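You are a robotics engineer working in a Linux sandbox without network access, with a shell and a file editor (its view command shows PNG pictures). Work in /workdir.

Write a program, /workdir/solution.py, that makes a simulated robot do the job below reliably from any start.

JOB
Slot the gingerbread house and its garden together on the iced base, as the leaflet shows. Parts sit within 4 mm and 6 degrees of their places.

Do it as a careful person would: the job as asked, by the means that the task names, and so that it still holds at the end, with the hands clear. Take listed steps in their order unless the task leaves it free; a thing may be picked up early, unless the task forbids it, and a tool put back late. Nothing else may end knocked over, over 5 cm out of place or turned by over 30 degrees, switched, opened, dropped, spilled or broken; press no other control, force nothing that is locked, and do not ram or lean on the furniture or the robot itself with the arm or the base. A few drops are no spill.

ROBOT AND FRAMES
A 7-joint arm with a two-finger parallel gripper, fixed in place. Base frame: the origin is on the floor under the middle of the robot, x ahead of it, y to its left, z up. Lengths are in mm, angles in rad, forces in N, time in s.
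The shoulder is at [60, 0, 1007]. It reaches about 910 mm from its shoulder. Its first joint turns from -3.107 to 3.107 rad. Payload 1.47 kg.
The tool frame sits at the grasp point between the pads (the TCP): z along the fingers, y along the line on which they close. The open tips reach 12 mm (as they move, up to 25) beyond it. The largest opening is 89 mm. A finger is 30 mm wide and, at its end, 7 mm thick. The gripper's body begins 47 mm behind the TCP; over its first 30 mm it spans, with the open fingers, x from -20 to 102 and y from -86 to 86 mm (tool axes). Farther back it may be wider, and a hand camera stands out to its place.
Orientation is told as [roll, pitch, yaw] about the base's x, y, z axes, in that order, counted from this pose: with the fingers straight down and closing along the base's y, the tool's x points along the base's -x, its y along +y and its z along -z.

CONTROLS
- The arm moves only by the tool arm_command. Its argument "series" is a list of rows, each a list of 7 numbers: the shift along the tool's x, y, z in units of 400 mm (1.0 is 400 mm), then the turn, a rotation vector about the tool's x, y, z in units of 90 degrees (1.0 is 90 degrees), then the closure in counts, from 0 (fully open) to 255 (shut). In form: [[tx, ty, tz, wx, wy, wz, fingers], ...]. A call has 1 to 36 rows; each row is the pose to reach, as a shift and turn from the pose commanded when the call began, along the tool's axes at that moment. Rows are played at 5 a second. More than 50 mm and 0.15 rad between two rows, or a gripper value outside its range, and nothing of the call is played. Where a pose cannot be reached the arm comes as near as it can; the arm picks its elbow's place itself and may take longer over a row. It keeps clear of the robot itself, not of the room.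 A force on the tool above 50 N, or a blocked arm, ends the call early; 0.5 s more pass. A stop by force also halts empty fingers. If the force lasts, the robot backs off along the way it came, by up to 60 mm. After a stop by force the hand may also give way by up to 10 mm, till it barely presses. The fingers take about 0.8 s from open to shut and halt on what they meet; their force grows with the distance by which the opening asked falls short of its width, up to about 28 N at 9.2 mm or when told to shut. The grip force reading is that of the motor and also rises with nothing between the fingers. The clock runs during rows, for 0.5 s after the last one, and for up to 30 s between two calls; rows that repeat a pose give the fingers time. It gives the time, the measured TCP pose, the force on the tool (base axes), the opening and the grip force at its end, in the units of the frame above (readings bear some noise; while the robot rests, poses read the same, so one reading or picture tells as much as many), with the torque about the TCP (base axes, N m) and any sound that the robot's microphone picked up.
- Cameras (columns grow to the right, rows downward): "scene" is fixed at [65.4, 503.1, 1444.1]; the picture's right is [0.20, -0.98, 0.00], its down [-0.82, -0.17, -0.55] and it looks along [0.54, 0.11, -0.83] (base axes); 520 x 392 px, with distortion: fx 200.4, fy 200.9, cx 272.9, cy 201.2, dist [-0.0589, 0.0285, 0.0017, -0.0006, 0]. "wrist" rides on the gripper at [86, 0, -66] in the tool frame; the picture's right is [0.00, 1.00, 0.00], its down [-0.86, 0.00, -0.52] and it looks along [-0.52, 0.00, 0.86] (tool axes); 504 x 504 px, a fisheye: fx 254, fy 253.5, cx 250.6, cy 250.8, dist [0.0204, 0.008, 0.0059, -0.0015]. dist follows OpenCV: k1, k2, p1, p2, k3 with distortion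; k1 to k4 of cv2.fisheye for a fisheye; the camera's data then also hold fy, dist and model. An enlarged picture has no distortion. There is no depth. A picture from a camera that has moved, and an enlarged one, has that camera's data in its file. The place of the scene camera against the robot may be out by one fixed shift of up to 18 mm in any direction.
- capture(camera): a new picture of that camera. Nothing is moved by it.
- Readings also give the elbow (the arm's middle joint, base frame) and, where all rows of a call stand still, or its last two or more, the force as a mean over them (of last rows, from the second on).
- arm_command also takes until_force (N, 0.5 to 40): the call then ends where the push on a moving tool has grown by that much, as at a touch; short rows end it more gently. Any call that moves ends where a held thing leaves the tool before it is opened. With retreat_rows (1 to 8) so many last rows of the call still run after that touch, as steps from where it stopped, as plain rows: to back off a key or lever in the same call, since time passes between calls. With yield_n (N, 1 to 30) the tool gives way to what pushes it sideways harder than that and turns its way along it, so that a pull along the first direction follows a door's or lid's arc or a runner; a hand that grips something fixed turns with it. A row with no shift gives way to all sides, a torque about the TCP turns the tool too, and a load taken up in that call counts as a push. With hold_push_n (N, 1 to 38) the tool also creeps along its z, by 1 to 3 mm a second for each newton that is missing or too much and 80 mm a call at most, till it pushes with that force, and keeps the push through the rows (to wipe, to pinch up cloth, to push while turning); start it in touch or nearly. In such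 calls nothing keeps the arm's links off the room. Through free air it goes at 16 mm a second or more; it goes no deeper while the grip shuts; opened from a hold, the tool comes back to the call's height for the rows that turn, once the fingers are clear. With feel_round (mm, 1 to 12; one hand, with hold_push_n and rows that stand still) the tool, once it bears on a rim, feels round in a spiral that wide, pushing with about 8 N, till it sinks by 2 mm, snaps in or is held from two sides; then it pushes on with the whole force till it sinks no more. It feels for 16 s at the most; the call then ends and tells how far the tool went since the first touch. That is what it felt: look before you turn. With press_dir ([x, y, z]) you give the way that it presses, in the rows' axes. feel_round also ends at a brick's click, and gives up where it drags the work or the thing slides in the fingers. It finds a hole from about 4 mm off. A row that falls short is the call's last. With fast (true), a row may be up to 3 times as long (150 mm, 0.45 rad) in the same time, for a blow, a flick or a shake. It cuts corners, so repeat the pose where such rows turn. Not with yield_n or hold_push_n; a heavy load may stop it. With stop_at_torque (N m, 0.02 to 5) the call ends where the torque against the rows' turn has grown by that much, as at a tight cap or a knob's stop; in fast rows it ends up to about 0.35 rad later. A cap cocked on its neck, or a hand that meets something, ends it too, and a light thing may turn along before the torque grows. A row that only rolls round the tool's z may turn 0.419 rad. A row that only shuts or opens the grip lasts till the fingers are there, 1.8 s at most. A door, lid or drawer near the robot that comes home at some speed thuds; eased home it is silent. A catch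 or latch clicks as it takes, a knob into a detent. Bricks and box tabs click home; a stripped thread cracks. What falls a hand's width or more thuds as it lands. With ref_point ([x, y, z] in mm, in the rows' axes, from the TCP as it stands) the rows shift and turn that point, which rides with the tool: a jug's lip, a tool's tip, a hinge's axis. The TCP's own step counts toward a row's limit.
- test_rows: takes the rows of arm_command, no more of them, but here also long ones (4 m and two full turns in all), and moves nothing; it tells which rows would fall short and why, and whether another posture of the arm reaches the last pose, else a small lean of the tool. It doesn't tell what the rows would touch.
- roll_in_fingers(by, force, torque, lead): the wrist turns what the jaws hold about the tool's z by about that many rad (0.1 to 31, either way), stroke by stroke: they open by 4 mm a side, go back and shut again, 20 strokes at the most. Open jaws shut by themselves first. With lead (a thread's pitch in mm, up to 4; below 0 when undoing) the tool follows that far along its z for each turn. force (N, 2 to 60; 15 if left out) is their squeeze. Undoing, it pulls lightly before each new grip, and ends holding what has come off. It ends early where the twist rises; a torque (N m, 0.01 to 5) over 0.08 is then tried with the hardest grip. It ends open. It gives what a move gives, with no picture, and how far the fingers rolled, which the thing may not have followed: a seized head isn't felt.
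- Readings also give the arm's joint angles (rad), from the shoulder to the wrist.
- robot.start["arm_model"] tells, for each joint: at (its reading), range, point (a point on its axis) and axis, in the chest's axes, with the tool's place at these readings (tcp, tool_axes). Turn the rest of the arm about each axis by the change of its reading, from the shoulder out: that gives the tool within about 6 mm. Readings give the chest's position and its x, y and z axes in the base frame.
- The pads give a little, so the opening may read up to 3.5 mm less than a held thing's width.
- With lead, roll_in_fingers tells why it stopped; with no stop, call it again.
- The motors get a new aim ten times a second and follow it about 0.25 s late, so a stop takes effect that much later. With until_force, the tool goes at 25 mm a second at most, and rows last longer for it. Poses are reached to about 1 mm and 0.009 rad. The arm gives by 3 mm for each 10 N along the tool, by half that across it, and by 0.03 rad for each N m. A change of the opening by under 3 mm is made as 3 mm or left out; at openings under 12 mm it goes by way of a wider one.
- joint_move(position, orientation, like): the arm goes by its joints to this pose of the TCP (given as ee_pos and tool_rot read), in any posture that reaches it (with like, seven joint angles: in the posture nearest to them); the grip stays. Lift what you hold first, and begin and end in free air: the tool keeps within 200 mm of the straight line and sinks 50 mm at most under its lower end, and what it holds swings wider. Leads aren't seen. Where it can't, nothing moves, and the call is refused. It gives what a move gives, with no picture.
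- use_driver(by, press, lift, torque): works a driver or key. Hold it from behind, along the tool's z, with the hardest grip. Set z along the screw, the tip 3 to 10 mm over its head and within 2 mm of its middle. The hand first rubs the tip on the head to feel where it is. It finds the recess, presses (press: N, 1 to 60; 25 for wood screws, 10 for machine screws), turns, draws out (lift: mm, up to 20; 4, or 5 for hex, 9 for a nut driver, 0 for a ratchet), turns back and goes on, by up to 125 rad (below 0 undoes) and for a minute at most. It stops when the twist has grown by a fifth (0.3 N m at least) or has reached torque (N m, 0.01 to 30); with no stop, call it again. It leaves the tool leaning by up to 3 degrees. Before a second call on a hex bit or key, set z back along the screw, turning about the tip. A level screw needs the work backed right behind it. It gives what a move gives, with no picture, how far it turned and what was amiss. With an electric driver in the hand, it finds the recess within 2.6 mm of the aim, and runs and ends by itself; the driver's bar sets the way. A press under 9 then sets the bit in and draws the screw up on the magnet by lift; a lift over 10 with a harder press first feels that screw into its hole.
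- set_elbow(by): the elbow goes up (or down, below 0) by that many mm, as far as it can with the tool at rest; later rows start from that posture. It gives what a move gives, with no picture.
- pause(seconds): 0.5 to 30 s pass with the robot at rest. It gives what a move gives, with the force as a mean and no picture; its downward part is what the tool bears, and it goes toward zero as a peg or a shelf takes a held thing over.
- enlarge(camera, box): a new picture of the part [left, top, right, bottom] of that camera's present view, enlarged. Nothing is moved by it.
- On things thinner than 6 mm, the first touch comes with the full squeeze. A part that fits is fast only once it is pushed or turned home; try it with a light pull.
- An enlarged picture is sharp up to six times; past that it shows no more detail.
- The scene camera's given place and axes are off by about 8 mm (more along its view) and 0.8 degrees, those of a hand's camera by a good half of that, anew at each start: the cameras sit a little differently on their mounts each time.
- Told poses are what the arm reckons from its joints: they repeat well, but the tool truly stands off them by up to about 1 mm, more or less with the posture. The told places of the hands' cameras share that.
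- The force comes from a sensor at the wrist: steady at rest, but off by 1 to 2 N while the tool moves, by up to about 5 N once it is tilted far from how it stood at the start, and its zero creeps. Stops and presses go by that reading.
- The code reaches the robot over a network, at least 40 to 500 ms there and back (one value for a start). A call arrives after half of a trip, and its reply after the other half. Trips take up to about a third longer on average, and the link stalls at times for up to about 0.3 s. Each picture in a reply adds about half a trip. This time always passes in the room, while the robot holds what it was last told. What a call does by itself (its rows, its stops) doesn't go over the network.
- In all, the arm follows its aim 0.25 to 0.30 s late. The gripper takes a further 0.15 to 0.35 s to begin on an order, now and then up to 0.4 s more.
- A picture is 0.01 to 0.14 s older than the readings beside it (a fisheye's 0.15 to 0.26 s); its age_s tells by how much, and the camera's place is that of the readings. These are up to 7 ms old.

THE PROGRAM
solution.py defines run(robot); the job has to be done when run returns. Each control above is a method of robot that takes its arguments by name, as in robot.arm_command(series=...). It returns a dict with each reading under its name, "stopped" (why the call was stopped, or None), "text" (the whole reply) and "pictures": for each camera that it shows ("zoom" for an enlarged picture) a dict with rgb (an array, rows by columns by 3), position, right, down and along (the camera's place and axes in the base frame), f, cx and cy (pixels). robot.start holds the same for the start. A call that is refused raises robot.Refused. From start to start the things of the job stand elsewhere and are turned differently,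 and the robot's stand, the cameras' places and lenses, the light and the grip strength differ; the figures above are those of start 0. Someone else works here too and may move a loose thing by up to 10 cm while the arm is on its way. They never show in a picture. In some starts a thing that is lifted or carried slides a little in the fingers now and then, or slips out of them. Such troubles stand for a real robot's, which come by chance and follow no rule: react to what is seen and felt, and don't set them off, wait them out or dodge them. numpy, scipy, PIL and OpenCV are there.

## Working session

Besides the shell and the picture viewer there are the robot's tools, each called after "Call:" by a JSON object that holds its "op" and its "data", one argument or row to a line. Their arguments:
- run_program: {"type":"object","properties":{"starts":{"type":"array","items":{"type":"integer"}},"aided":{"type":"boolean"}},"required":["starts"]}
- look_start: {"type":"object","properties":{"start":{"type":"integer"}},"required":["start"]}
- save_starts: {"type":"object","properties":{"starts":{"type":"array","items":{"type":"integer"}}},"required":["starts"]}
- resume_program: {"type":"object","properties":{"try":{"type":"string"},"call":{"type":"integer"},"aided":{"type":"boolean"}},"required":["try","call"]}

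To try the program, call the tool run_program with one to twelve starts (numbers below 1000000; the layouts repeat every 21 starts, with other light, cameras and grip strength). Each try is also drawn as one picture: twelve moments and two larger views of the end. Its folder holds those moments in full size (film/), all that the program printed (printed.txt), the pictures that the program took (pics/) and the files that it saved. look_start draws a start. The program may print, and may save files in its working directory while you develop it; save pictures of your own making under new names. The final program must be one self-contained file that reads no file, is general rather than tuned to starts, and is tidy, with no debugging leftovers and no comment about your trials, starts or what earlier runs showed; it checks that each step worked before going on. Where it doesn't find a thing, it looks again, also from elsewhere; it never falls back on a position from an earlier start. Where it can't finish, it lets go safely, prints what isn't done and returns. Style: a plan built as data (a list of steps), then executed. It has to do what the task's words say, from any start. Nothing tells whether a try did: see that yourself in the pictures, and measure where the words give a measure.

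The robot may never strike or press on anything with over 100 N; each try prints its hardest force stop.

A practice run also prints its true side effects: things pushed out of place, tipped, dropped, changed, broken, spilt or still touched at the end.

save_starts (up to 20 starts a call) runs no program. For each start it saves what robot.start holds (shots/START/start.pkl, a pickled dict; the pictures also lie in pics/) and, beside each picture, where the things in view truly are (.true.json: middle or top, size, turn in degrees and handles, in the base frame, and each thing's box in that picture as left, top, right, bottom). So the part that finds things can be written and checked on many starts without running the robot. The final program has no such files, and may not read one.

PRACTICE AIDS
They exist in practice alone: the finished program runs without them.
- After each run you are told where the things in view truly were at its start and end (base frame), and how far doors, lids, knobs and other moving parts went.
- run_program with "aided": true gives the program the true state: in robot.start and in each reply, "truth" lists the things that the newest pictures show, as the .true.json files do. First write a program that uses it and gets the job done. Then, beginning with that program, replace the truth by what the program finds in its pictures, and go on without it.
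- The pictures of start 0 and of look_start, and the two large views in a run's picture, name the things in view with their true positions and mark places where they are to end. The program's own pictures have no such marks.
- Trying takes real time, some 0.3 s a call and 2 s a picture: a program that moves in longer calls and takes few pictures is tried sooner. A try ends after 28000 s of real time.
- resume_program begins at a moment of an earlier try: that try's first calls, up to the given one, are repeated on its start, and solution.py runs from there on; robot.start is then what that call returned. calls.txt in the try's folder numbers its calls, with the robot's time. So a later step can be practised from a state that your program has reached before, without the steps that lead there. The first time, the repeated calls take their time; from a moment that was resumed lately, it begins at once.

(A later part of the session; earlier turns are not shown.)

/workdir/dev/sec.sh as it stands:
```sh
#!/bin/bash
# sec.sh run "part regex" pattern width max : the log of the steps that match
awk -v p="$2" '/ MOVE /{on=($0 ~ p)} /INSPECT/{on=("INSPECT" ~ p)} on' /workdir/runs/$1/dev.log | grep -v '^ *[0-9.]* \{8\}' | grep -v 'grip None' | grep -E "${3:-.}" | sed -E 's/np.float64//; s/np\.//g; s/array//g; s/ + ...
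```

Call:
{"op": "run_program", "data": {
  "starts": [21,22,23,24,25,26,27,28,29],
  "aided": true
}}

```text
start 21: the program ran to its end; ended at 1736 s after 859 calls; force stops 0; side effects: none; picture: runs/038_start21/film.png
truly, at the start (base frame, mm): iced house base middle [436.0, 403.0, 750.0], turned -50.0 degrees; gingerbread side wall middle [181.0, 676.0, 780.0], turned -47.0 degrees; gingerbread gable middle [225.0, 717.0, 803.0], turned -47.0 degrees; dark tree half middle [114.0, 660.0, 782.0], turned -47.0 degrees; light tree half middle [205.0, 562.0, 787.0], turned -47.0 degrees; gingerbread fence middle [93.0, 595.0, 767.0], turned -47.0 degrees; gingerbread roof panel middle [646.0, 259.0, 772.0], turned -46.0 degrees; candy cane middle [550.0, 196.0, 782.0], turned -46.0 degrees; gingerbread side wall middle [271.0, 580.0, 780.0], turned -47.0 degrees; gingerbread gable middle [314.0, 621.0, 803.0], turned -47.0 degrees; dark tree half middle [159.0, 612.0, 782.0], turned -47.0 degrees; light tree half middle [250.0, 514.0, 787.0], turned -47.0 degrees; gingerbread fence middle [183.0, 498.0, 767.0], turned -47.0 degrees; gingerbread roof panel middle [736.0, 167.0, 772.0], turned -46.0 degrees; candy cane middle [592.0, 153.0, 782.0], turned -46.0 degrees; chocolate door middle [97.0, 509.0, 773.0], turned -47.0 degrees
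truly, at the end (base frame, mm): iced house base middle [436.0, 403.0, 750.0], turned -51.0 degrees; gingerbread side wall middle [496.0, 394.0, 783.0], turned -141.0 degrees; gingerbread gable middle [436.0, 403.0, 806.0], turned -50.0 degrees; dark tree half middle [474.0, 302.0, 785.0], turned 129.0 degrees; light tree half middle [344.0, 460.0, 790.0], turned 40.0 degrees; gingerbread fence middle [413.0, 284.0, 770.0], turned 130.0 degrees; gingerbread roof panel middle [440.0, 462.0, 840.0], turned 129.0 degrees; candy cane middle [362.0, 401.0, 784.0], turned 129.0 degrees; gingerbread side wall middle [439.0, 463.0, 783.0], turned -141.0 degrees; gingerbread gable middle [498.0, 454.0, 806.0], turned 129.0 degrees; dark tree half middle [344.0, 460.0, 785.0], turned -50.0 degrees; light tree half middle [475.0, 302.0, 790.0], turned 40.0 degrees; gingerbread fence middle [314.0, 403.0, 770.0], turned -50.0 degrees; gingerbread roof panel middle [495.0, 396.0, 840.0], turned -51.0 degrees; candy cane middle [419.0, 331.0, 784.0], turned -50.0 degrees; chocolate door middle [427.0, 395.0, 776.0], turned 129.0 degrees
The house and its garden are built.

start 22: the program ran to its end; ended at 1567 s after 852 calls; force stops 0; side effects: none; picture: runs/038_start22/film.png
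truly, at the start (base frame, mm): iced house base middle [456.0, 467.0, 750.0], turned -39.0 degrees; gingerbread side wall middle [180.0, 752.0, 780.0], turned -38.0 degrees; gingerbread gable middle [216.0, 800.0, 803.0], turned -38.0 degrees; dark tree half middle [116.0, 725.0, 782.0], turned -38.0 degrees; light tree half middle [222.0, 644.0, 787.0], turned -38.0 degrees; gingerbread fence middle [106.0, 657.0, 767.0], turned -38.0 degrees; gingerbread roof panel middle [639.0, 290.0, 772.0], turned -43.0 degrees; candy cane middle [546.0, 221.0, 782.0], turned -43.0 degrees; gingerbread side wall middle [284.0, 672.0, 780.0], turned -38.0 degrees; gingerbread gable middle [321.0, 719.0, 803.0], turned -38.0 degrees; dark tree half middle [168.0, 685.0, 782.0], turned -38.0 degrees; light tree half middle [274.0, 603.0, 787.0], turned -38.0 degrees; gingerbread fence middle [211.0, 577.0, 767.0], turned -38.0 degrees; gingerbread roof panel middle [733.0, 203.0, 772.0], turned -43.0 degrees; candy cane middle [590.0, 181.0, 782.0], turned -43.0 degrees; chocolate door middle [125.0, 573.0, 773.0], turned -38.0 degrees
truly, at the end (base frame, mm): iced house base middle [456.0, 467.0, 750.0], turned -39.0 degrees; gingerbread side wall middle [516.0, 469.0, 783.0], turned -129.0 degrees; gingerbread gable middle [457.0, 466.0, 806.0], turned -39.0 degrees; dark tree half middle [513.0, 375.0, 785.0], turned -40.0 degrees; light tree half middle [356.0, 505.0, 790.0], turned 51.0 degrees; gingerbread fence middle [457.0, 345.0, 770.0], turned -39.0 degrees; gingerbread roof panel middle [449.0, 526.0, 840.0], turned -39.0 degrees; candy cane middle [384.0, 450.0, 784.0], turned 142.0 degrees; gingerbread side wall middle [447.0, 526.0, 783.0], turned 51.0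 degrees; gingerbread gable middle [507.0, 528.0, 806.0], turned 141.0 degrees; dark tree half middle [355.0, 505.0, 785.0], turned -39.0 degrees; light tree half middle [512.0, 375.0, 790.0], turned -129.0 degrees; gingerbread fence middle [336.0, 444.0, 770.0], turned -39.0 degrees; gingerbread roof panel middle [515.0, 469.0, 840.0], turned -39.0 degrees; candy cane middle [455.0, 394.0, 784.0], turned -39.0 degrees; chocolate door middle [449.0, 458.0, 776.0], turned -39.0 degrees
The house and its garden are built.

start 23: the program ran to its end; ended at 2504 s after 1025 calls; force stops 0; side effects: none; picture: runs/038_start23/film.png
truly, at the start (base frame, mm): iced house base middle [410.0, 432.0, 750.0], turned 137.0 degrees; gingerbread side wall middle [157.0, 773.0, 780.0], turned -48.0 degrees; gingerbread gable middle [202.0, 814.0, 803.0], turned -48.0 degrees; dark tree half middle [90.0, 758.0, 782.0], turned -48.0 degrees; light tree half middle [180.0, 659.0, 787.0], turned -48.0 degrees; gingerbread fence middle [68.0, 693.0, 767.0], turned -48.0 degrees; gingerbread roof panel middle [605.0, 274.0, 772.0], turned -45.0 degrees; candy cane middle [510.0, 209.0, 782.0], turned -45.0 degrees; gingerbread side wall middle [246.0, 675.0, 780.0], turned -48.0 degrees; gingerbread gable middle [290.0, 716.0, 803.0], turned -48.0 degrees; dark tree half middle [134.0, 709.0, 782.0], turned -48.0 degrees; light tree half middle [224.0, 610.0, 787.0], turned -48.0 degrees; gingerbread fence middle [157.0, 595.0, 767.0], turned -48.0 degrees; gingerbread roof panel middle [696.0, 184.0, 772.0], turned -45.0 degrees; candy cane middle [552.0, 167.0, 782.0], turned -45.0 degrees; chocolate door middle [72.0, 607.0, 773.0], turned -48.0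 degrees
truly, at the end (base frame, mm): iced house base middle [411.0, 432.0, 750.0], turned 137.0 degrees; gingerbread side wall middle [350.0, 433.0, 783.0], turned 47.0 degrees; gingerbread gable middle [411.0, 432.0, 806.0], turned -43.0 degrees; dark tree half middle [360.0, 527.0, 785.0], turned -43.0 degrees; light tree half middle [251.0, 695.0, 768.0], turned -166.0 degrees; gingerbread fence middle [417.0, 555.0, 770.0], turned -43.0 degrees; gingerbread roof panel middle [605.0, 274.0, 772.0], turned -45.0 degrees; candy cane middle [457.0, 170.0, 764.0], turned 113.0 degrees; gingerbread side wall middle [417.0, 372.0, 783.0], turned 47.0 degrees; gingerbread gable middle [283.0, 640.0, 763.0], turned -170.0 degrees; dark tree half middle [510.0, 388.0, 785.0], turned -42.0 degrees; light tree half middle [360.0, 528.0, 790.0], turned 47.0 degrees; gingerbread fence middle [532.0, 449.0, 770.0], turned 137.0 degrees; gingerbread roof panel middle [696.0, 184.0, 772.0], turned -45.0 degrees; candy cane middle [416.0, 505.0, 784.0], turned 136.0 degrees; chocolate door middle [419.0, 441.0, 776.0], turned 137.0 degrees
FAILED back gable
FAILED snowman
FAILED left light tree half
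FAILED left candy cane
TIME UP

start 24: the program ran to its end; ended at 2503 s after 1615 calls; force stops 0; side effects: gh fir1 is still touched; picture: runs/038_start24/film.png
truly, at the start (base frame, mm): iced house base middle [429.0, 365.0, 750.0], turned -51.0 degrees; gingerbread side wall middle [227.0, 728.0, 780.0], turned -42.0 degrees; gingerbread gable middle [268.0, 773.0, 803.0], turned -42.0 degrees; dark tree half middle [162.0, 706.0, 782.0], turned -42.0 degrees; light tree half middle [262.0, 617.0, 787.0], turned -42.0 degrees; gingerbread fence middle [147.0, 639.0, 767.0], turned -42.0 degrees; gingerbread roof panel middle [669.0, 253.0, 772.0], turned -43.0 degrees; candy cane middle [575.0, 185.0, 782.0], turned -43.0 degrees; gingerbread side wall middle [326.0, 640.0, 780.0], turned -42.0 degrees; gingerbread gable middle [366.0, 684.0, 803.0], turned -42.0 degrees; dark tree half middle [211.0, 662.0, 782.0], turned -42.0 degrees; light tree half middle [311.0, 572.0, 787.0], turned -42.0 degrees; gingerbread fence middle [245.0, 551.0, 767.0], turned -42.0 degrees; gingerbread roof panel middle [762.0, 165.0, 772.0], turned -43.0 degrees; candy cane middle [619.0, 144.0, 782.0], turned -43.0 degrees; chocolate door middle [159.0, 554.0, 773.0], turned -42.0 degrees
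truly, at the end (base frame, mm): iced house base middle [429.0, 365.0, 750.0], turned -51.0 degrees; gingerbread side wall middle [489.0, 355.0, 783.0], turned 39.0 degrees; gingerbread gable middle [429.0, 366.0, 806.0], turned 129.0 degrees; dark tree half middle [161.0, 684.0, 782.0], turned -52.0 degrees; light tree half middle [242.0, 578.0, 787.0], turned -52.0 degrees; gingerbread fence middle [134.0, 620.0, 767.0], turned -52.0 degrees; gingerbread roof panel middle [669.0, 253.0, 772.0], turned -43.0 degrees; gingerbread side wall middle [432.0, 425.0, 783.0], turned 39.0 degrees; gingerbread gable middle [308.0, 394.0, 764.0], turned -36.0 degrees; dark tree half middle [339.0, 421.0, 818.0], turned 129.0 degrees; light tree half middle [283.0, 526.0, 787.0], turned -52.0 degrees; gingerbread fence middle [215.0, 515.0, 767.0], turned -54.0 degrees; gingerbread roof panel middle [762.0, 165.0, 772.0], turned -43.0 degrees; chocolate door middle [420.0, 357.0, 776.0], turned 129.0 degrees; sugar snowman middle [413.0, 497.0, 781.0], turned -52.0 degrees; biscuit rack board middle [226.0, 608.0, 750.0], turned -52.0 degrees
FAILED back gable
TIME UP

start 25: the program ran to its end; ended at 2488 s after 1060 calls; force stops 0; side effects: none; picture: runs/038_start25/film.png
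truly, at the start (base frame, mm): iced house base middle [526.0, 57.0, 750.0], turned -92.0 degrees; gingerbread side wall middle [665.0, 431.0, 780.0], turned -92.0 degrees; gingerbread gable middle [725.0, 430.0, 803.0], turned -92.0 degrees; dark tree half middle [606.0, 467.0, 782.0], turned -92.0 degrees; light tree half middle [603.0, 333.0, 787.0], turned -92.0 degrees; gingerbread fence middle [545.0, 434.0, 767.0], turned -92.0 degrees; gingerbread roof panel middle [588.0, -176.0, 772.0], turned -90.0 degrees; candy cane middle [475.0, -154.0, 782.0], turned -90.0 degrees; gingerbread side wall middle [662.0, 299.0, 780.0], turned -92.0 degrees; gingerbread gable middle [722.0, 298.0, 803.0], turned -92.0 degrees; dark tree half middle [605.0, 401.0, 782.0], turned -92.0 degrees; light tree half middle [601.0, 267.0, 787.0], turned -92.0 degrees; gingerbread fence middle [542.0, 303.0, 767.0], turned -92.0 degrees; gingerbread roof panel middle [588.0, -304.0, 772.0], turned -90.0 degrees; candy cane middle [475.0, -214.0, 782.0], turned -90.0 degrees; chocolate door middle [489.0, 370.0, 773.0], turned -92.0 degrees
truly, at the end (base frame, mm): iced house base middle [526.0, 57.0, 750.0], turned -92.0 degrees; gingerbread side wall middle [564.0, 10.0, 783.0], turned -2.0 degrees; gingerbread gable middle [526.0, 56.0, 806.0], turned -92.0 degrees; dark tree half middle [488.0, -45.0, 785.0], turned -91.0 degrees; light tree half middle [494.0, 160.0, 790.0], turned -1.0 degrees; gingerbread fence middle [429.0, -18.0, 770.0], turned -91.0 degrees; gingerbread roof panel middle [568.0, 98.0, 840.0], turned 88.0 degrees; candy cane middle [470.0, 103.0, 784.0], turned 89.0 degrees; gingerbread side wall middle [567.0, 100.0, 783.0], turned -2.0 degrees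; gingerbread gable middle [605.0, 54.0, 806.0], turned 88.0 degrees; dark tree half middle [494.0, 160.0, 785.0], turned -91.0 degrees; light tree half middle [488.0, -44.0, 790.0], turned -2.0 degrees; gingerbread fence middle [434.0, 137.0, 770.0], turned -91.0 degrees; gingerbread roof panel middle [565.0, 11.0, 840.0], turned 88.0 degrees; candy cane middle [466.0, 13.0, 784.0], turned -91.0 degrees; chocolate door middle [513.0, 57.0, 776.0], turned 89.0 degrees
The house and its garden are built.

start 26: the program ran to its end; ended at 2504 s after 1497 calls; force stops 0; side effects: gh cane0 is still touched; picture: runs/038_start26/film.png
truly, at the start (base frame, mm): iced house base middle [510.0, 115.0, 750.0], turned -90.0 degrees; gingerbread side wall middle [594.0, 493.0, 780.0], turned -100.0 degrees; gingerbread gable middle [653.0, 482.0, 803.0], turned -100.0 degrees; dark tree half middle [542.0, 538.0, 782.0], turned -101.0 degrees; light tree half middle [517.0, 406.0, 787.0], turned -100.0 degrees; gingerbread fence middle [476.0, 515.0, 767.0], turned -100.0 degrees; gingerbread roof panel middle [520.0, -117.0, 772.0], turned -89.0 degrees; candy cane middle [406.0, -98.0, 782.0], turned -89.0 degrees; gingerbread side wall middle [570.0, 364.0, 780.0], turned -100.0 degrees; gingerbread gable middle [629.0, 353.0, 803.0], turned -100.0 degrees; dark tree half middle [530.0, 473.0, 782.0], turned -100.0 degrees; light tree half middle [505.0, 341.0, 787.0], turned -100.0 degrees; gingerbread fence middle [452.0, 385.0, 767.0], turned -100.0 degrees; gingerbread roof panel middle [523.0, -245.0, 772.0], turned -89.0 degrees; candy cane middle [408.0, -158.0, 782.0], turned -89.0 degrees; chocolate door middle [410.0, 460.0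, 773.0], turned -100.0 degrees
truly, at the end (base frame, mm): iced house base middle [510.0, 114.0, 750.0], turned -90.0 degrees; gingerbread side wall middle [550.0, 69.0, 783.0], turned 0.0 degrees; gingerbread gable middle [510.0, 115.0, 806.0], turned -90.0 degrees; light tree half middle [476.0, 217.0, 790.0], turned 180.0 degrees; gingerbread fence middle [476.0, 515.0, 767.0], turned -100.0 degrees; gingerbread roof panel middle [551.0, 158.0, 840.0], turned 90.0 degrees; candy cane middle [453.0, 148.0, 798.0], turned -91.0 degrees; gingerbread side wall middle [550.0, 159.0, 783.0], turned 0.0 degrees; gingerbread gable middle [590.0, 115.0, 806.0], turned 90.0 degrees; dark tree half middle [475.0, 217.0, 785.0], turned 90.0 degrees; light tree half middle [475.0, 12.0, 790.0], turned 0.0 degrees; gingerbread fence middle [452.0, 385.0, 767.0], turned -100.0 degrees; gingerbread roof panel middle [550.0, 71.0, 840.0], turned 90.0 degrees; candy cane middle [404.0, -158.0, 782.0], turned -88.0 degrees; chocolate door middle [498.0, 114.0, 776.0], turned 90.0 degrees; sugar snowman middle [581.0, 226.0, 781.0], turned -90.0 degrees
TIME UP

start 27: the program ran to its end; ended at 1557 s after 778 calls; force stops 0; side effects: none; picture: runs/038_start27/film.png
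truly, at the start (base frame, mm): iced house base middle [473.0, 120.0, 750.0], turned 180.0 degrees; gingerbread side wall middle [635.0, 463.0, 780.0], turned -93.0 degrees; gingerbread gable middle [695.0, 460.0, 803.0], turned -93.0 degrees; dark tree half middle [577.0, 500.0, 782.0], turned -93.0 degrees; light tree half middle [570.0, 366.0, 787.0], turned -93.0 degrees; gingerbread fence middle [515.0, 469.0, 767.0], turned -93.0 degrees; gingerbread roof panel middle [519.0, -117.0, 772.0], turned -94.0 degrees; candy cane middle [408.0, -87.0, 782.0], turned -94.0 degrees; gingerbread side wall middle [628.0, 331.0, 780.0], turned -93.0 degrees; gingerbread gable middle [688.0, 328.0, 803.0], turned -93.0 degrees; dark tree half middle [574.0, 434.0, 782.0], turned -93.0 degrees; light tree half middle [566.0, 300.0, 787.0], turned -93.0 degrees; gingerbread fence middle [508.0, 338.0, 767.0], turned -93.0 degrees; gingerbread roof panel middle [510.0, -245.0, 772.0], turned -94.0 degrees; candy cane middle [404.0, -147.0, 782.0], turned -94.0 degrees; chocolate door middle [457.0, 407.0, 773.0], turned -93.0 degrees
truly, at the end (base frame, mm): iced house base middle [473.0, 120.0, 750.0], turned 180.0 degrees; gingerbread side wall middle [428.0, 80.0, 783.0], turned 90.0 degrees; gingerbread gable middle [474.0, 120.0, 806.0], turned 0.0 degrees; dark tree half middle [371.0, 156.0, 785.0], turned 0.0 degrees; light tree half middle [576.0, 155.0, 790.0], turned 90.0 degrees; gingerbread fence middle [396.0, 214.0, 770.0], turned 0.0 degrees; gingerbread roof panel middle [517.0, 79.0, 840.0], turned 180.0 degrees; candy cane middle [518.0, 179.0, 784.0], turned 1.0 degrees; gingerbread side wall middle [518.0, 80.0, 783.0], turned 90.0 degrees; gingerbread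 gable middle [473.0, 40.0, 806.0], turned 0.0 degrees; dark tree half middle [575.0, 155.0, 785.0], turned 180.0 degrees; light tree half middle [371.0, 156.0, 790.0], turned 90.0 degrees; gingerbread fence middle [552.0, 215.0, 770.0], turned 0.0 degrees; gingerbread roof panel middle [430.0, 81.0, 840.0], turned 0.0 degrees; candy cane middle [428.0, 178.0, 784.0], turned 179.0 degrees; sugar snowman middle [585.0, 50.0, 781.0], turned 178.0 degrees
The house and its garden are built.

start 28: the program ran to its end; ended at 2501 s after 1575 calls; force stops 0; side effects: gh fir1 is still touched; picture: runs/038_start28/film.png
truly, at the start (base frame, mm): iced house base middle [448.0, 396.0, 750.0], turned -40.0 degrees; gingerbread side wall middle [159.0, 724.0, 780.0], turned -21.0 degrees; gingerbread gable middle [180.0, 780.0, 803.0], turned -21.0 degrees; dark tree half middle [106.0, 680.0, 782.0], turned -21.0 degrees; light tree half middle [232.0, 633.0, 787.0], turned -21.0 degrees; gingerbread fence middle [117.0, 612.0, 767.0], turned -21.0 degrees; gingerbread roof panel middle [694.0, 230.0, 772.0], turned -48.0 degrees; candy cane middle [595.0, 170.0, 782.0], turned -48.0 degrees; gingerbread side wall middle [283.0, 677.0, 780.0], turned -21.0 degrees; gingerbread gable middle [304.0, 734.0, 803.0], turned -21.0 degrees; dark tree half middle [168.0, 656.0, 782.0], turned -21.0 degrees; light tree half middle [293.0, 609.0, 787.0], turned -21.0 degrees; gingerbread fence middle [240.0, 565.0, 767.0], turned -21.0 degrees; gingerbread roof panel middle [780.0, 134.0, 772.0], turned -48.0 degrees; candy cane middle [635.0, 126.0, 782.0], turned -48.0 degrees; chocolate door middle [159.0, 537.0, 773.0], turned -21.0 degrees
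truly, at the end (base frame, mm): iced house base middle [448.0, 396.0, 750.0], turned -40.0 degrees; gingerbread side wall middle [508.0, 398.0, 783.0], turned -130.0 degrees; gingerbread gable middle [449.0, 396.0, 806.0], turned -40.0 degrees; dark tree half middle [97.0, 669.0, 782.0], turned -36.0 degrees; light tree half middle [204.0, 589.0, 787.0], turned -37.0 degrees; gingerbread fence middle [88.0, 600.0, 767.0], turned -36.0 degrees; gingerbread roof panel middle [694.0, 230.0, 772.0], turned -48.0 degrees; candy cane middle [595.0, 170.0, 782.0], turned -48.0 degrees; gingerbread side wall middle [439.0, 456.0, 783.0], turned -130.0 degrees; gingerbread gable middle [315.0, 418.0, 764.0], turned 179.0 degrees; dark tree half middle [345.0, 426.0, 801.0], turned 140.0 degrees; light tree half middle [257.0, 550.0, 787.0], turned -36.0 degrees; gingerbread fence middle [193.0, 522.0, 767.0], turned -38.0 degrees; gingerbread roof panel middle [780.0, 134.0, 772.0], turned -48.0 degrees; candy cane middle [635.0, 126.0, 782.0], turned -48.0 degrees; chocolate door middle [440.0, 388.0, 776.0], turned -40.0 degrees
FAILED back gable
TIME UP

start 29: the program ran to its end; ended at 1651 s after 813 calls; force stops 0; side effects: none; picture: runs/038_start29/film.png
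truly, at the start (base frame, mm): iced house base middle [530.0, 199.0, 750.0], turned -53.0 degrees; gingerbread side wall middle [385.0, 606.0, 780.0], turned -57.0 degrees; gingerbread gable middle [435.0, 639.0, 803.0], turned -57.0 degrees; dark tree half middle [316.0, 602.0, 782.0], turned -57.0 degrees; light tree half middle [389.0, 490.0, 787.0], turned -57.0 degrees; gingerbread fence middle [284.0, 541.0, 767.0], turned -57.0 degrees; gingerbread roof panel middle [752.0, 79.0, 772.0], turned -45.0 degrees; candy cane middle [657.0, 15.0, 782.0], turned -45.0 degrees; gingerbread side wall middle [457.0, 495.0, 780.0], turned -57.0 degrees; gingerbread gable middle [507.0, 528.0, 803.0], turned -57.0 degrees; dark tree half middle [352.0, 547.0, 782.0], turned -57.0 degrees; light tree half middle [425.0, 434.0, 787.0], turned -57.0 degrees; gingerbread fence middle [356.0, 430.0, 767.0], turned -57.0 degrees; gingerbread roof panel middle [843.0, -11.0, 772.0], turned -45.0 degrees; candy cane middle [699.0, -27.0, 782.0], turned -45.0 degrees; chocolate door middle [274.0, 455.0, 773.0], turned -57.0 degrees
truly, at the end (base frame, mm): iced house base middle [530.0, 199.0, 750.0], turned -53.0 degrees; gingerbread side wall middle [590.0, 188.0, 783.0], turned -142.0 degrees; gingerbread gable middle [531.0, 199.0, 806.0], turned -52.0 degrees; dark tree half middle [565.0, 97.0, 785.0], turned 127.0 degrees; light tree half middle [441.0, 259.0, 790.0], turned 37.0 degrees; gingerbread fence middle [504.0, 80.0, 770.0], turned -53.0 degrees; gingerbread roof panel middle [535.0, 258.0, 840.0], turned -52.0 degrees; candy cane middle [456.0, 199.0, 784.0], turned 128.0 degrees; gingerbread side wall middle [535.0, 260.0, 783.0], turned -143.0 degrees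; gingerbread gable middle [594.0, 249.0, 806.0], turned 128.0 degrees; dark tree half middle [440.0, 260.0, 785.0], turned 127.0 degrees; light tree half middle [565.0, 97.0, 790.0], turned 37.0 degrees; gingerbread fence middle [408.0, 205.0, 770.0], turned -53.0 degrees; gingerbread roof panel middle [588.0, 189.0, 840.0], turned -52.0 degrees; candy cane middle [512.0, 129.0, 784.0], turned -54.0 degrees; chocolate door middle [521.0, 191.0, 776.0], turned -53.0 degrees
The house and its garden are built.
```

```bash
cd /workdir; awk 'NR%12==1' /tmp/mon.log | head -12; for s in 21 22 23 24 25 26 27 28 29; do echo "== $s"; awk '/ MOVE /{name=$3" "$4" "$5} /STOP.*left the tool/{d=d (($0~/INJ/)?"i":"N")} /TROUBLE/{tr++} /DONE|FAILED/{ if (d!=""||tr>0||$2=="FAILED"||$1-t0>130) printf "%s[%s t%d %ds tr%d%s] ", name, d, t0, $1-t0, tr, ($2=="FAILED"?" FAIL":""); d=""; tr=0; t0=$1}' runs/038_start$s/dev.log; echo; done
```

```text
05:30:36 301 3682 0.00 1
05:36:37 2415 1569 1.55 19
05:42:37 2750 1234 1.50 19
05:48:38 3186 798 1.71 19
05:54:38 3415 569 1.34 19
06:00:39 3602 381 1.96 19
06:06:39 2160 1824 1.11 11
06:12:40 2123 1861 0.52 11
06:18:40 1379 2605 0.15 7
06:24:40 973 3011 0.20 5
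06:30:40 689 3295 0.00 3
== 21
left side wall[ t0 148s tr0] back gable [i t260 209s tr1] left roof panel[ t595 185s tr0] chimney  [i t825 162s tr1] right light tree[i t1133 264s tr1] 
== 22
left side wall[i t0 247s tr1] snowman  [i t481 176s tr1] right light tree[i t943 201s tr1] right candy cane[ t1392 168s tr0] 
== 23
left side wall[ t0 176s tr0] back gable [i t276 295s tr5 FAIL] snowman  [ t652 291s tr5 FAIL] left light tree[i t1056 277s tr5 FAIL] left candy cane[i t1384 859s tr5 FAIL] left fence [N t2288 97s tr1] 
== 24
left side wall[ t0 184s tr0] back gable [i t286 386s tr8 FAIL] front gable [ t672 209s tr0] 
== 25
left side wall[ t0 190s tr0] right side wall[i t190 124s tr1] right dark tree[i t793 453s tr1] left fence [i t1528 777s tr1] 
== 26
left side wall[i t0 399s tr1] left roof panel[N t692 239s tr1] left dark tree[i t1029 258s tr1] 
== 27
left side wall[ t0 152s tr0] door  [i t200 128s tr1] left roof panel[i t529 122s tr1] left light tree[i t822 317s tr1] 
== 28
left side wall[ t0 190s tr0] right side wall[ t190 167s tr0] back gable [i t411 337s tr5 FAIL] snowman  [ t804 146s tr0] 
== 29
left side wall[ t0 156s tr0] right side wall[i t156 152s tr1] door  [i t309 155s tr1] left dark tree[i t867 132s tr1] left light tree[ t1058 96s tr1] 
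```

```bash
cd /workdir; for s in 23 24 28; do echo "== $s"; dev/sec.sh 038_start$s "back gable" "STOP|TROUBLE|RECOG|examined|SLID|pushed|grip|closed|misfits" 170 24; done
```

```text
== 23
 276.3 grip (([ 2., 0., 90.]), ([ 1. , 0. , -0.2]), 'lean 10 10 cost 0.3', 'w', (6.0), 'to', ([-0., 80., -9.])) 0.2s
 289.3 closed 5.1 F 22.9 joints [ 1.28 0.85 -0.11 1.2 0.26 1. 2.1 ]
 296.3 STOP INJECTED drop, left the tool [-0.1, -0.1, 0.0] w 2.1
 296.3 TROUBLE the arm didn't get through
 316.4 RECOGNISE (True_, True_) [273. 659. 768.] [336. 681.9 755.1] [ 0.08 0.96 -0.26] TRUE [ 1.5 0.8 -0.1] yaw 0.4 tilt 104
 334.7 examined True [ 223.1 -160.5 17.8 104.7 -2. 5.2] TRUE [1.6 0.4 0.5] yaw 0.3 tilt 104
 338.0 misfits base []
 341.9 misfits rack []
 341.9 grip (([38., 27., 82.]), ([-0.6, -0.5, -0.7]), 'lean 25 30 cost 22.5', 'w', (13.0), 'to', ([225., -65., -1.])) 0.0s
 341.9 grip (([51., 22., 97.]), ([-0.3, 0.9, -0.3]), 'lean 65 46 cost 21.5', 'w', (13.0), 'to', ([-0., 80., -9.])) 0.1s
 361.2 closed 13.2 F 14.9 joints [ 1.16 1.28 -0.08 0.66 0.52 0.98 2.55]
 384.7 examined True [-266.1 179.4 11.1 83.1 41. 41. ] TRUE [-0.2 0.5 -1.9] yaw 0.4 tilt 90
 384.7 grip (([51., 22., 97.]), ([-0.3, 0.9, -0.3]), 'lean 65 46 cost 21.2', 'w', (13.0), 'to', ([-0., 80., -9.])) 0.2s
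 402.8 TROUBLE the fingers missed the back gable
 415.8 RECOGNISE (True_, True_) [293. 632. 768.] [290.8 632.8 761.7] [0. 1. 0.01] TRUE [-0.5 1.3 -1.3] yaw 0.1 tilt 90
 433.2 examined True [-269. 179.3 11.1 83. 41.2 41.2] TRUE [-0.5 0.5 -0.9] yaw 0.0 tilt 90
 436.6 misfits base []
 440.5 misfits rack []
 440.5 grip (([51., 22., 97.]), ([-0.3, 0.9, -0.3]), 'lean 65 46 cost 21.4', 'w', (13.0), 'to', ([-0., 80., -9.])) 0.2s
 458.3 TROUBLE the fingers missed the back gable
 471.4 RECOGNISE (True_, True_) [292. 632. 768.] [288.6 633.8 761.8] [0. 1. 0.01] TRUE [-0.4 1.2 -1.4] yaw 0.2 tilt 90
 489.7 examined True [-271.3 178.1 11.1 83. 41.2 41.1] TRUE [-0.1 0.5 -1.2] yaw 0.1 tilt 90
 493.1 misfits base []
 497.0 misfits rack []
== 24
 286.1 grip (([ 2., 0., 90.]), ([ 1. , 0. , -0.2]), 'lean 10 10 cost 0.3', 'w', (6.0), 'to', ([-0., 80., -9.])) 0.2s
 298.6 closed 5.2 F 26.4 joints [0.96 0.87 0.19 1.17 0.01 1.04 1.99]
 304.8 STOP INJECTED drop, left the tool [0.0, 0.2, -0.1] w 2.1
 304.8 TROUBLE the arm didn't get through
 324.7 RECOGNISE (True_, True_) [351. 626. 767.] [348.2 558.3 761.1] [-0. -1. 0.] TRUE [-0. -1.9 0.3] yaw 0.1 tilt 90
 341.8 examined True [218.3 -29.9 11. -89.2 -14.2 14.2] TRUE [ 0.4 -1.2 0.4] yaw 0.1 tilt 90
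 346.8 misfits base []
 350.9 misfits rack []
 350.9 grip (([-43., -26., 88.]), ([ 0.6, 0.3, -0.7]), 'lean 15 15 cost 13.5', 'w', (13.0), 'to', ([-100., -75., 0.])) 0.1s
 350.9 grip (([ 51., -17., 97.]), ([-0.3, -0.9, -0.3]), 'lean 65 46 cost 24.2', 'w', (13.0), 'to', ([-0., 80., -9.])) 0.1s
 365.0 closed 13.2 F 12.5 joints [ 0.95 0.8 0.17 1.39 -0.29 1.2 -0.46]
 381.1 examined True [117.6 102.7 12. -89.1 -15.2 15.2] TRUE [ 0.2 -1.2 0.2] yaw -0.2 tilt 90
 381.1 grip (([ 51., -17., 97.]), ([-0.3, -0.9, -0.3]), 'lean 65 46 cost 24.2', 'w', (13.0), 'to', ([-0., 80., -9.])) 0.1s
 397.3 closed 13.2 F 15.1 joints [ 1.12 0.38 0.43 2.56 -1.85 1.2 2.85]
 427.4 STOP  7: forcee [-0.3, 0.0, 0.6] w 13.2
 440.6 STOP  23: force [0.0, -0.1, -0.5] w 13.2
 445.2 STOP  9: forcee [-0.2, 0.2, -0.7] w 13.2
 449.5 STOP  7: forcee [-0.9, -0.6, 3.0] w 13.2
 453.4 STOP  5: forcee [-0.1, 0.3, 0.1] w 13.7
 457.8 STOP  7: forcee [-0.2, 0.3, -0.3] w 13.7
 485.1 examined True [120.7 101.9 7.7 -88.8 -15.7 15.9] TRUE [-0.1 -2. 0.3] yaw -0.1 tilt 90
 485.1 grip (([ 51., -17., 97.]), ([-0.3, -0.9, -0.3]), 'lean 65 46 cost 25.1', 'w', (13.0), 'to', ([ 0., 80., -9.])) 0.1s
 499.9 closed 13.2 F 12.4 joints [ 0.88 0.42 0.66 2.58 -1.89 1.28 2.82]
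 515.1 TROUBLE the arm didn't get through
== 28
 411.4 grip (([-1., 0., 65.]), ([ 0.9, 0. , -0.3]), 'lean 20 20 cost 1.0', 'w', (6.0), 'to', ([ 0., 80., -9.])) 0.2s
 429.8 closed 5.1 F 25.9 joints [ 1.14 0.98 -0.02 1.04 0.41 1.09 1.58]
 436.6 STOP INJECTED drop, left the tool [0.2, 0.7, -0.4] w 1.9
 436.6 TROUBLE the arm didn't get through
 455.9 RECOGNISE (True_, True_) [302. 654. 767.] [359. 706.8 753.3] [ 0.08 0.97 -0.23] TRUE [-0.1 1.4 -1.2] yaw 0.6 tilt 103
 475.3 examined True [247.5 -51.7 15.8 103.2 14.8 18.9] TRUE [-0.1 1.2 -0.8] yaw 0.6 tilt 103
 479.2 misfits base []
 483.3 misfits rack []
 483.3 grip (([-34., 25., 78.]), ([-0.4, 0.8, 0.5]), 'lean 37 50 cost 22.8', 'w', (13.0), 'to', ([-100., -75., 0.])) 0.0s
 483.3 grip (([51., 22., 97.]), ([-0.3, 0.9, -0.3]), 'lean 65 46 cost 24.8', 'w', (13.0), 'to', ([ 0., 80., -9.])) 0.1s
 499.8 closed 13.1 F 12.1 joints [ 1.32 1.2 -0.23 0.94 -0.44 0.6 1.02]
 525.4 examined True [-132.5 -109.4 12. 86.8 28.1 28.1] TRUE [ 0.8 1.5 -0.1] yaw 0.1 tilt 90
 525.4 grip (([51., 22., 97.]), ([-0.3, 0.9, -0.3]), 'lean 65 46 cost 24.9', 'w', (13.0), 'to', ([ 0., 80., -9.])) 0.1s
 539.0 STOP  8: forcee [0.0, 3.7, -0.2] w 23.2
 544.1 TROUBLE the fingers missed the back gable
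 555.8 RECOGNISE (True_, True_) [323. 406. 767.] [321. 407.9 762. ] [-0. 1. -0.] TRUE [0.1 2. 0.9] yaw -0.3 tilt 90
 572.7 examined True [-136.4 -108.6 12. 86.7 28.5 28.5] TRUE [-0.2 1.5 1. ] yaw -0.4 tilt 90
 575.7 misfits base []
 579.8 misfits rack ['right dark tree half']
 593.1 examined True [-545.4 17.1 -3. -1.1 -0.1 4. ] TRUE [0.2 0.6 1.5] yaw -0.0 tilt 0
 593.1 grip (([51., 22., 97.]), ([-0.3, 0.9, -0.3]), 'lean 65 46 cost 24.9', 'w', (13.0), 'to', ([ 0., 80., -9.])) 0.1s
 611.0 STOP  8: forcee [0.2, 3.6, -0.4] w 23.7
 616.5 TROUBLE the fingers missed the back gable
 629.8 RECOGNISE (True_, True_) [321. 408. 767.] [318.2 411.1 761.9] [ 0. 1. -0.] TRUE [0.8 2.1 0. ] yaw 0.0 tilt 90
```

```bash
cd /workdir; dev/sec.sh 038_start23 "snowman" "STOP|TROUBLE|RECOG|examined|SLID|pushed|grip|closed|nose" 170 14; echo; dev/sec.sh 038_start23 "left light" "STOP|TROUBLE|RECOG|examined|SLID|pushed|grip|closed" 170 12; echo;  dev/sec.sh 038_start23 "left candy" "STOP|TROUBLE|RECOG|examined|SLID|pushed|grip|closed" 170 14
```

```text
 652.6 SLIDE plan None
 652.6 TROUBLE no grip suits the snowman
 675.2 RECOGNISE (True_, True_) [773. 75. 768.] [773. 74.1 752.6] [ 0.97 -0.2 -0.16] 
 675.2 nose True [751.13 91.79 757.13] [ 0.77 -0.62 -0.16] -94.6
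 690.9 nose True [751.36 92.94 759.49] [ 0.77 -0.61 -0.15] -97.7
 690.9 examined True [-367.1 -52.6 7.9 -8.7 -98.7 13.8] 
 704.5 examined True [ 180.4 -154.3 -2.8 -0.1 1. -4.2] TRUE [-1.2 0.9 1. ] yaw 1.9 tilt 2
 714.8 examined True [-308.3 156.1 -2.8 -1.7 0.4 179.2] TRUE [-1.7 0.1 1. ] yaw -1.5 tilt 2
 714.8 SLIDE plan None
 714.8 TROUBLE no grip suits the snowman
 731.9 RECOGNISE (True_, True_) [773. 75. 768.] [772.8 74.1 752.9] [ 0.96 -0.21 -0.16] 
 731.9 nose True [750.87 91.69 757.47] [ 0.77 -0.62 -0.16] -92.6
 747.9 nose True [751.61 92.86 759.64] [ 0.77 -0.62 -0.15] -98.3
 747.9 examined True [-367.3 -52.7 8.1 -9.3 -98.8 13.8] 

1056.0 grip (([-25., 0., 51.]), ([1., 0., 0.]), 'lean 0 0 cost 4.7', 'w', (6.0), 'to', ([-102., -35., -9.])) 2.5s
1070.3 closed 5.7 F 23.3 joints [ 1.38 0.81 0.09 1.35 -0.07 0.98 2.48]
1077.4 STOP INJECTED drop, left the tool [0.3, 0.2, 0.2] w 2.1
1077.4 TROUBLE the arm didn't get through
1095.5 RECOGNISE (True_, True_) [335. 545. 768.] [372.1 565.2 762.8] [0.01 1. 0.01] TRUE [ 0.4 1.2 -0.6] yaw -0.2 tilt 90
1113.0 examined True [ 44.6 259.7 12. 89.7 -9.2 -9.2] TRUE [ 0.8 0.5 -1.2] yaw -0.4 tilt 90
1123.3 examined True [-0.6 -1.2 0.3 0. 0.1 0.1] TRUE [ 1.6 0.2 -0.3] yaw -0.2 tilt 0
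1127.2 grip (([ 0., 23., 5.]), ([ 0. , 0.3, -1. ]), 'lean 15 15 cost 13.7', 'w', (54.0), 'to', ([294., -84., -1.])) 0.2s
1127.2 grip (([ 0., 23., 5.]), ([ 0. , -0.3, 1. ]), 'lean 15 15 cost 12.4', 'w', (54.0), 'to', ([294., -84., -1.])) 0.2s
1127.2 grip (([ 0., 26., 46.]), ([ 0. , -0.4, 0.9]), 'lean 25 65 cost 18.3', 'w', (34.8), 'to', ([-102., -35., -9.])) 0.5s
1144.5 closed 50.7 F 16.4 joints [ 1.06 0.78 -0.02 1.47 0.35 0.8 1.77]
1163.1 examined True [ 70.5 427. 11.5 80. -23.9 -28. ] TRUE [-1.2 0.1 -0.7] yaw 0.7 tilt 83

1384.1 grip (([ 7., 0., 60.]), ([ 1. , 0. , -0.2]), 'lean 11 10 cost 3.0', 'w', (8.0), 'to', ([-34., -58., -9.])) 2.5s
1402.8 closed 8.1 F 24.2 joints [ 0.82 0.41 -0.47 2.03 0.46 0.88 0.84]
1409.8 STOP INJECTED drop, left the tool [0.0, -0.1, -0.2] w 0.0
1409.8 TROUBLE the arm didn't get through
1425.0 examined False [-0. -0. 0. -0. -0. -0.] 
1446.8 RECOGNISE (True_, False_) [482. 444. 768.] [560.4 271.6 788.1] [ 0.28 -0.8 0.53] 
1477.9 RECOGNISE (True_, False_) [560. 272. 788.] [554.5 346.5 762.8] [ 0.18 0.6 -0.78] TRUE [ 9.4 6.5 14.6] yaw 45.7 tilt 120
1506.7 RECOGNISE (True_, False_) [554. 346. 763.] [700.5 216.6 776.5] [-0.15 0.87 0.47] 
1551.7 RECOGNISE (False_, False_) [411. 430. 768.] [700.5 216.6 776.5] [-0.15 0.87 0.47] 
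1582.0 RECOGNISE (True_, False_) [546. 352. 768.] [552.2 345.3 768.5] [-0.19 -0.01 -0.98] TRUE [-1.3 15.9 11.8] yaw 3.1 tilt 120
1602.5 RECOGNISE (True_, False_) [552. 345. 768.] [670. 210.1 781.1] [-0.48 0.75 -0.46] 
1623.3 RECOGNISE (True_, False_) [670. 210. 781.] [533.3 361.8 772.9] [ 0.16 -0.72 0.67] TRUE [ -6.6 4.8 -16.9] yaw 24.4 tilt 120
1652.4 RECOGNISE (False_, False_) [602. 180. 768.] [533.3 361.8 772.9] [ 0.16 -0.72 0.67] TRUE [ -6.6 4.8 -16.9] yaw 24.4 tilt 120
1687.3 RECOGNISE (False_, False_) [146. 657. 768.] [533.3 361.8 772.9] [ 0.16 -0.72 0.67] TRUE [ -6.6 4.8 -16.9] yaw 24.4 tilt 120
```

```bash
cd /workdir; dev/sec.sh 038_start23 "left light" "STOP|TROUBLE|RECOG|examined|SLID|pushed|grip|closed" 150 26 | tail -14; cat dev/pics.py; python3 dev/pics.py 038_start23 1440 1510 6
```

```text
1163.1 grip (([ 0., 21., 53.]), ([ 0. , -0.6, 0.8]), 'lean 27 55 cost 15.5', 'w', (34.8), 'to', ([-102., -35., -9.])) 0.2s
1177.0 STOP  6: forcee [-0.2, -0.2, 0.2] w 44.1
1179.1 TROUBLE the fingers met something at the left light tree half
1191.1 RECOGNISE (True_, True_) [253. 692. 768.] [253.2 692.5 767.2] [-0.01 0.99 0.17] TRUE [-1.1 0.9 -0.6] yaw 0.5 tilt 83
1208.5 examined True [ 69.7 427.1 11.1 80.4 -23.1 -28.4] TRUE [-0.8 0.7 -1. ] yaw 0.5 tilt 83
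1211.4 grip (([ 0., 21., 53.]), ([ 0. , -0.6, 0.8]), 'lean 28 55 cost 15.5', 'w', (34.8), 'to', ([-102., -35., -9.])) 0.2s
1229.5 STOP  8: forcee [-0.3, -0.7, 0.8] w 44.1
1231.6 TROUBLE the fingers met something at the left light tree half
1243.5 RECOGNISE (True_, True_) [252. 693. 768.] [252.8 693.9 767.2] [-0.01 0.98 0.17] TRUE [-0.8 0.8 -0.1] yaw 0.5 tilt 83
1260.4 examined True [ 70.3 428. 11.2 80.4 -23.3 -28.1] TRUE [-0.5 0.6 -0.9] yaw 0.4 tilt 83
1263.3 grip (([ 0., 21., 53.]), ([ 0. , -0.6, 0.8]), 'lean 28 55 cost 15.5', 'w', (34.8), 'to', ([-102., -35., -9.])) 0.2s
1280.8 STOP  6: forcee [-0.4, -0.3, 0.7] w 44.1
1283.0 TROUBLE the fingers met something at the left light tree half
1297.5 RECOGNISE (True_, True_) [253. 693. 768.] [252.9 694.1 766.6] [0.01 0.99 0.14] TRUE [-0.6 1.5 -0.9] yaw -0.0 tilt 83
"""pics.py run t0 t1 [max] : a sheet of the pictures taken between two times"""
exec(open('/workdir/dev/S.py').read())
L=[l for l in looks(sys.argv[1]) if float(sys.argv[2])<=l['t']<=float(sys.argv[3])][:int(sys.argv[4]) if len(sys.argv)>4 else 8]
ims=[]
for l in L:
    im=cv2.resize(cv2.imread(l['file']),(400,400)); cv2.putText(im,'%.0f %s'%(l['t'],l['cam']),(4,16),0,0.55,(0,255,255),2); ims.append(im)
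while len(ims)%4: ims.append(ims[0]*0)
cv2.imwrite('/workdir/v/a.png',np.vstack([np.hstack(ims[k:k+4]) for k in range(0,len(ims),4)]))
```

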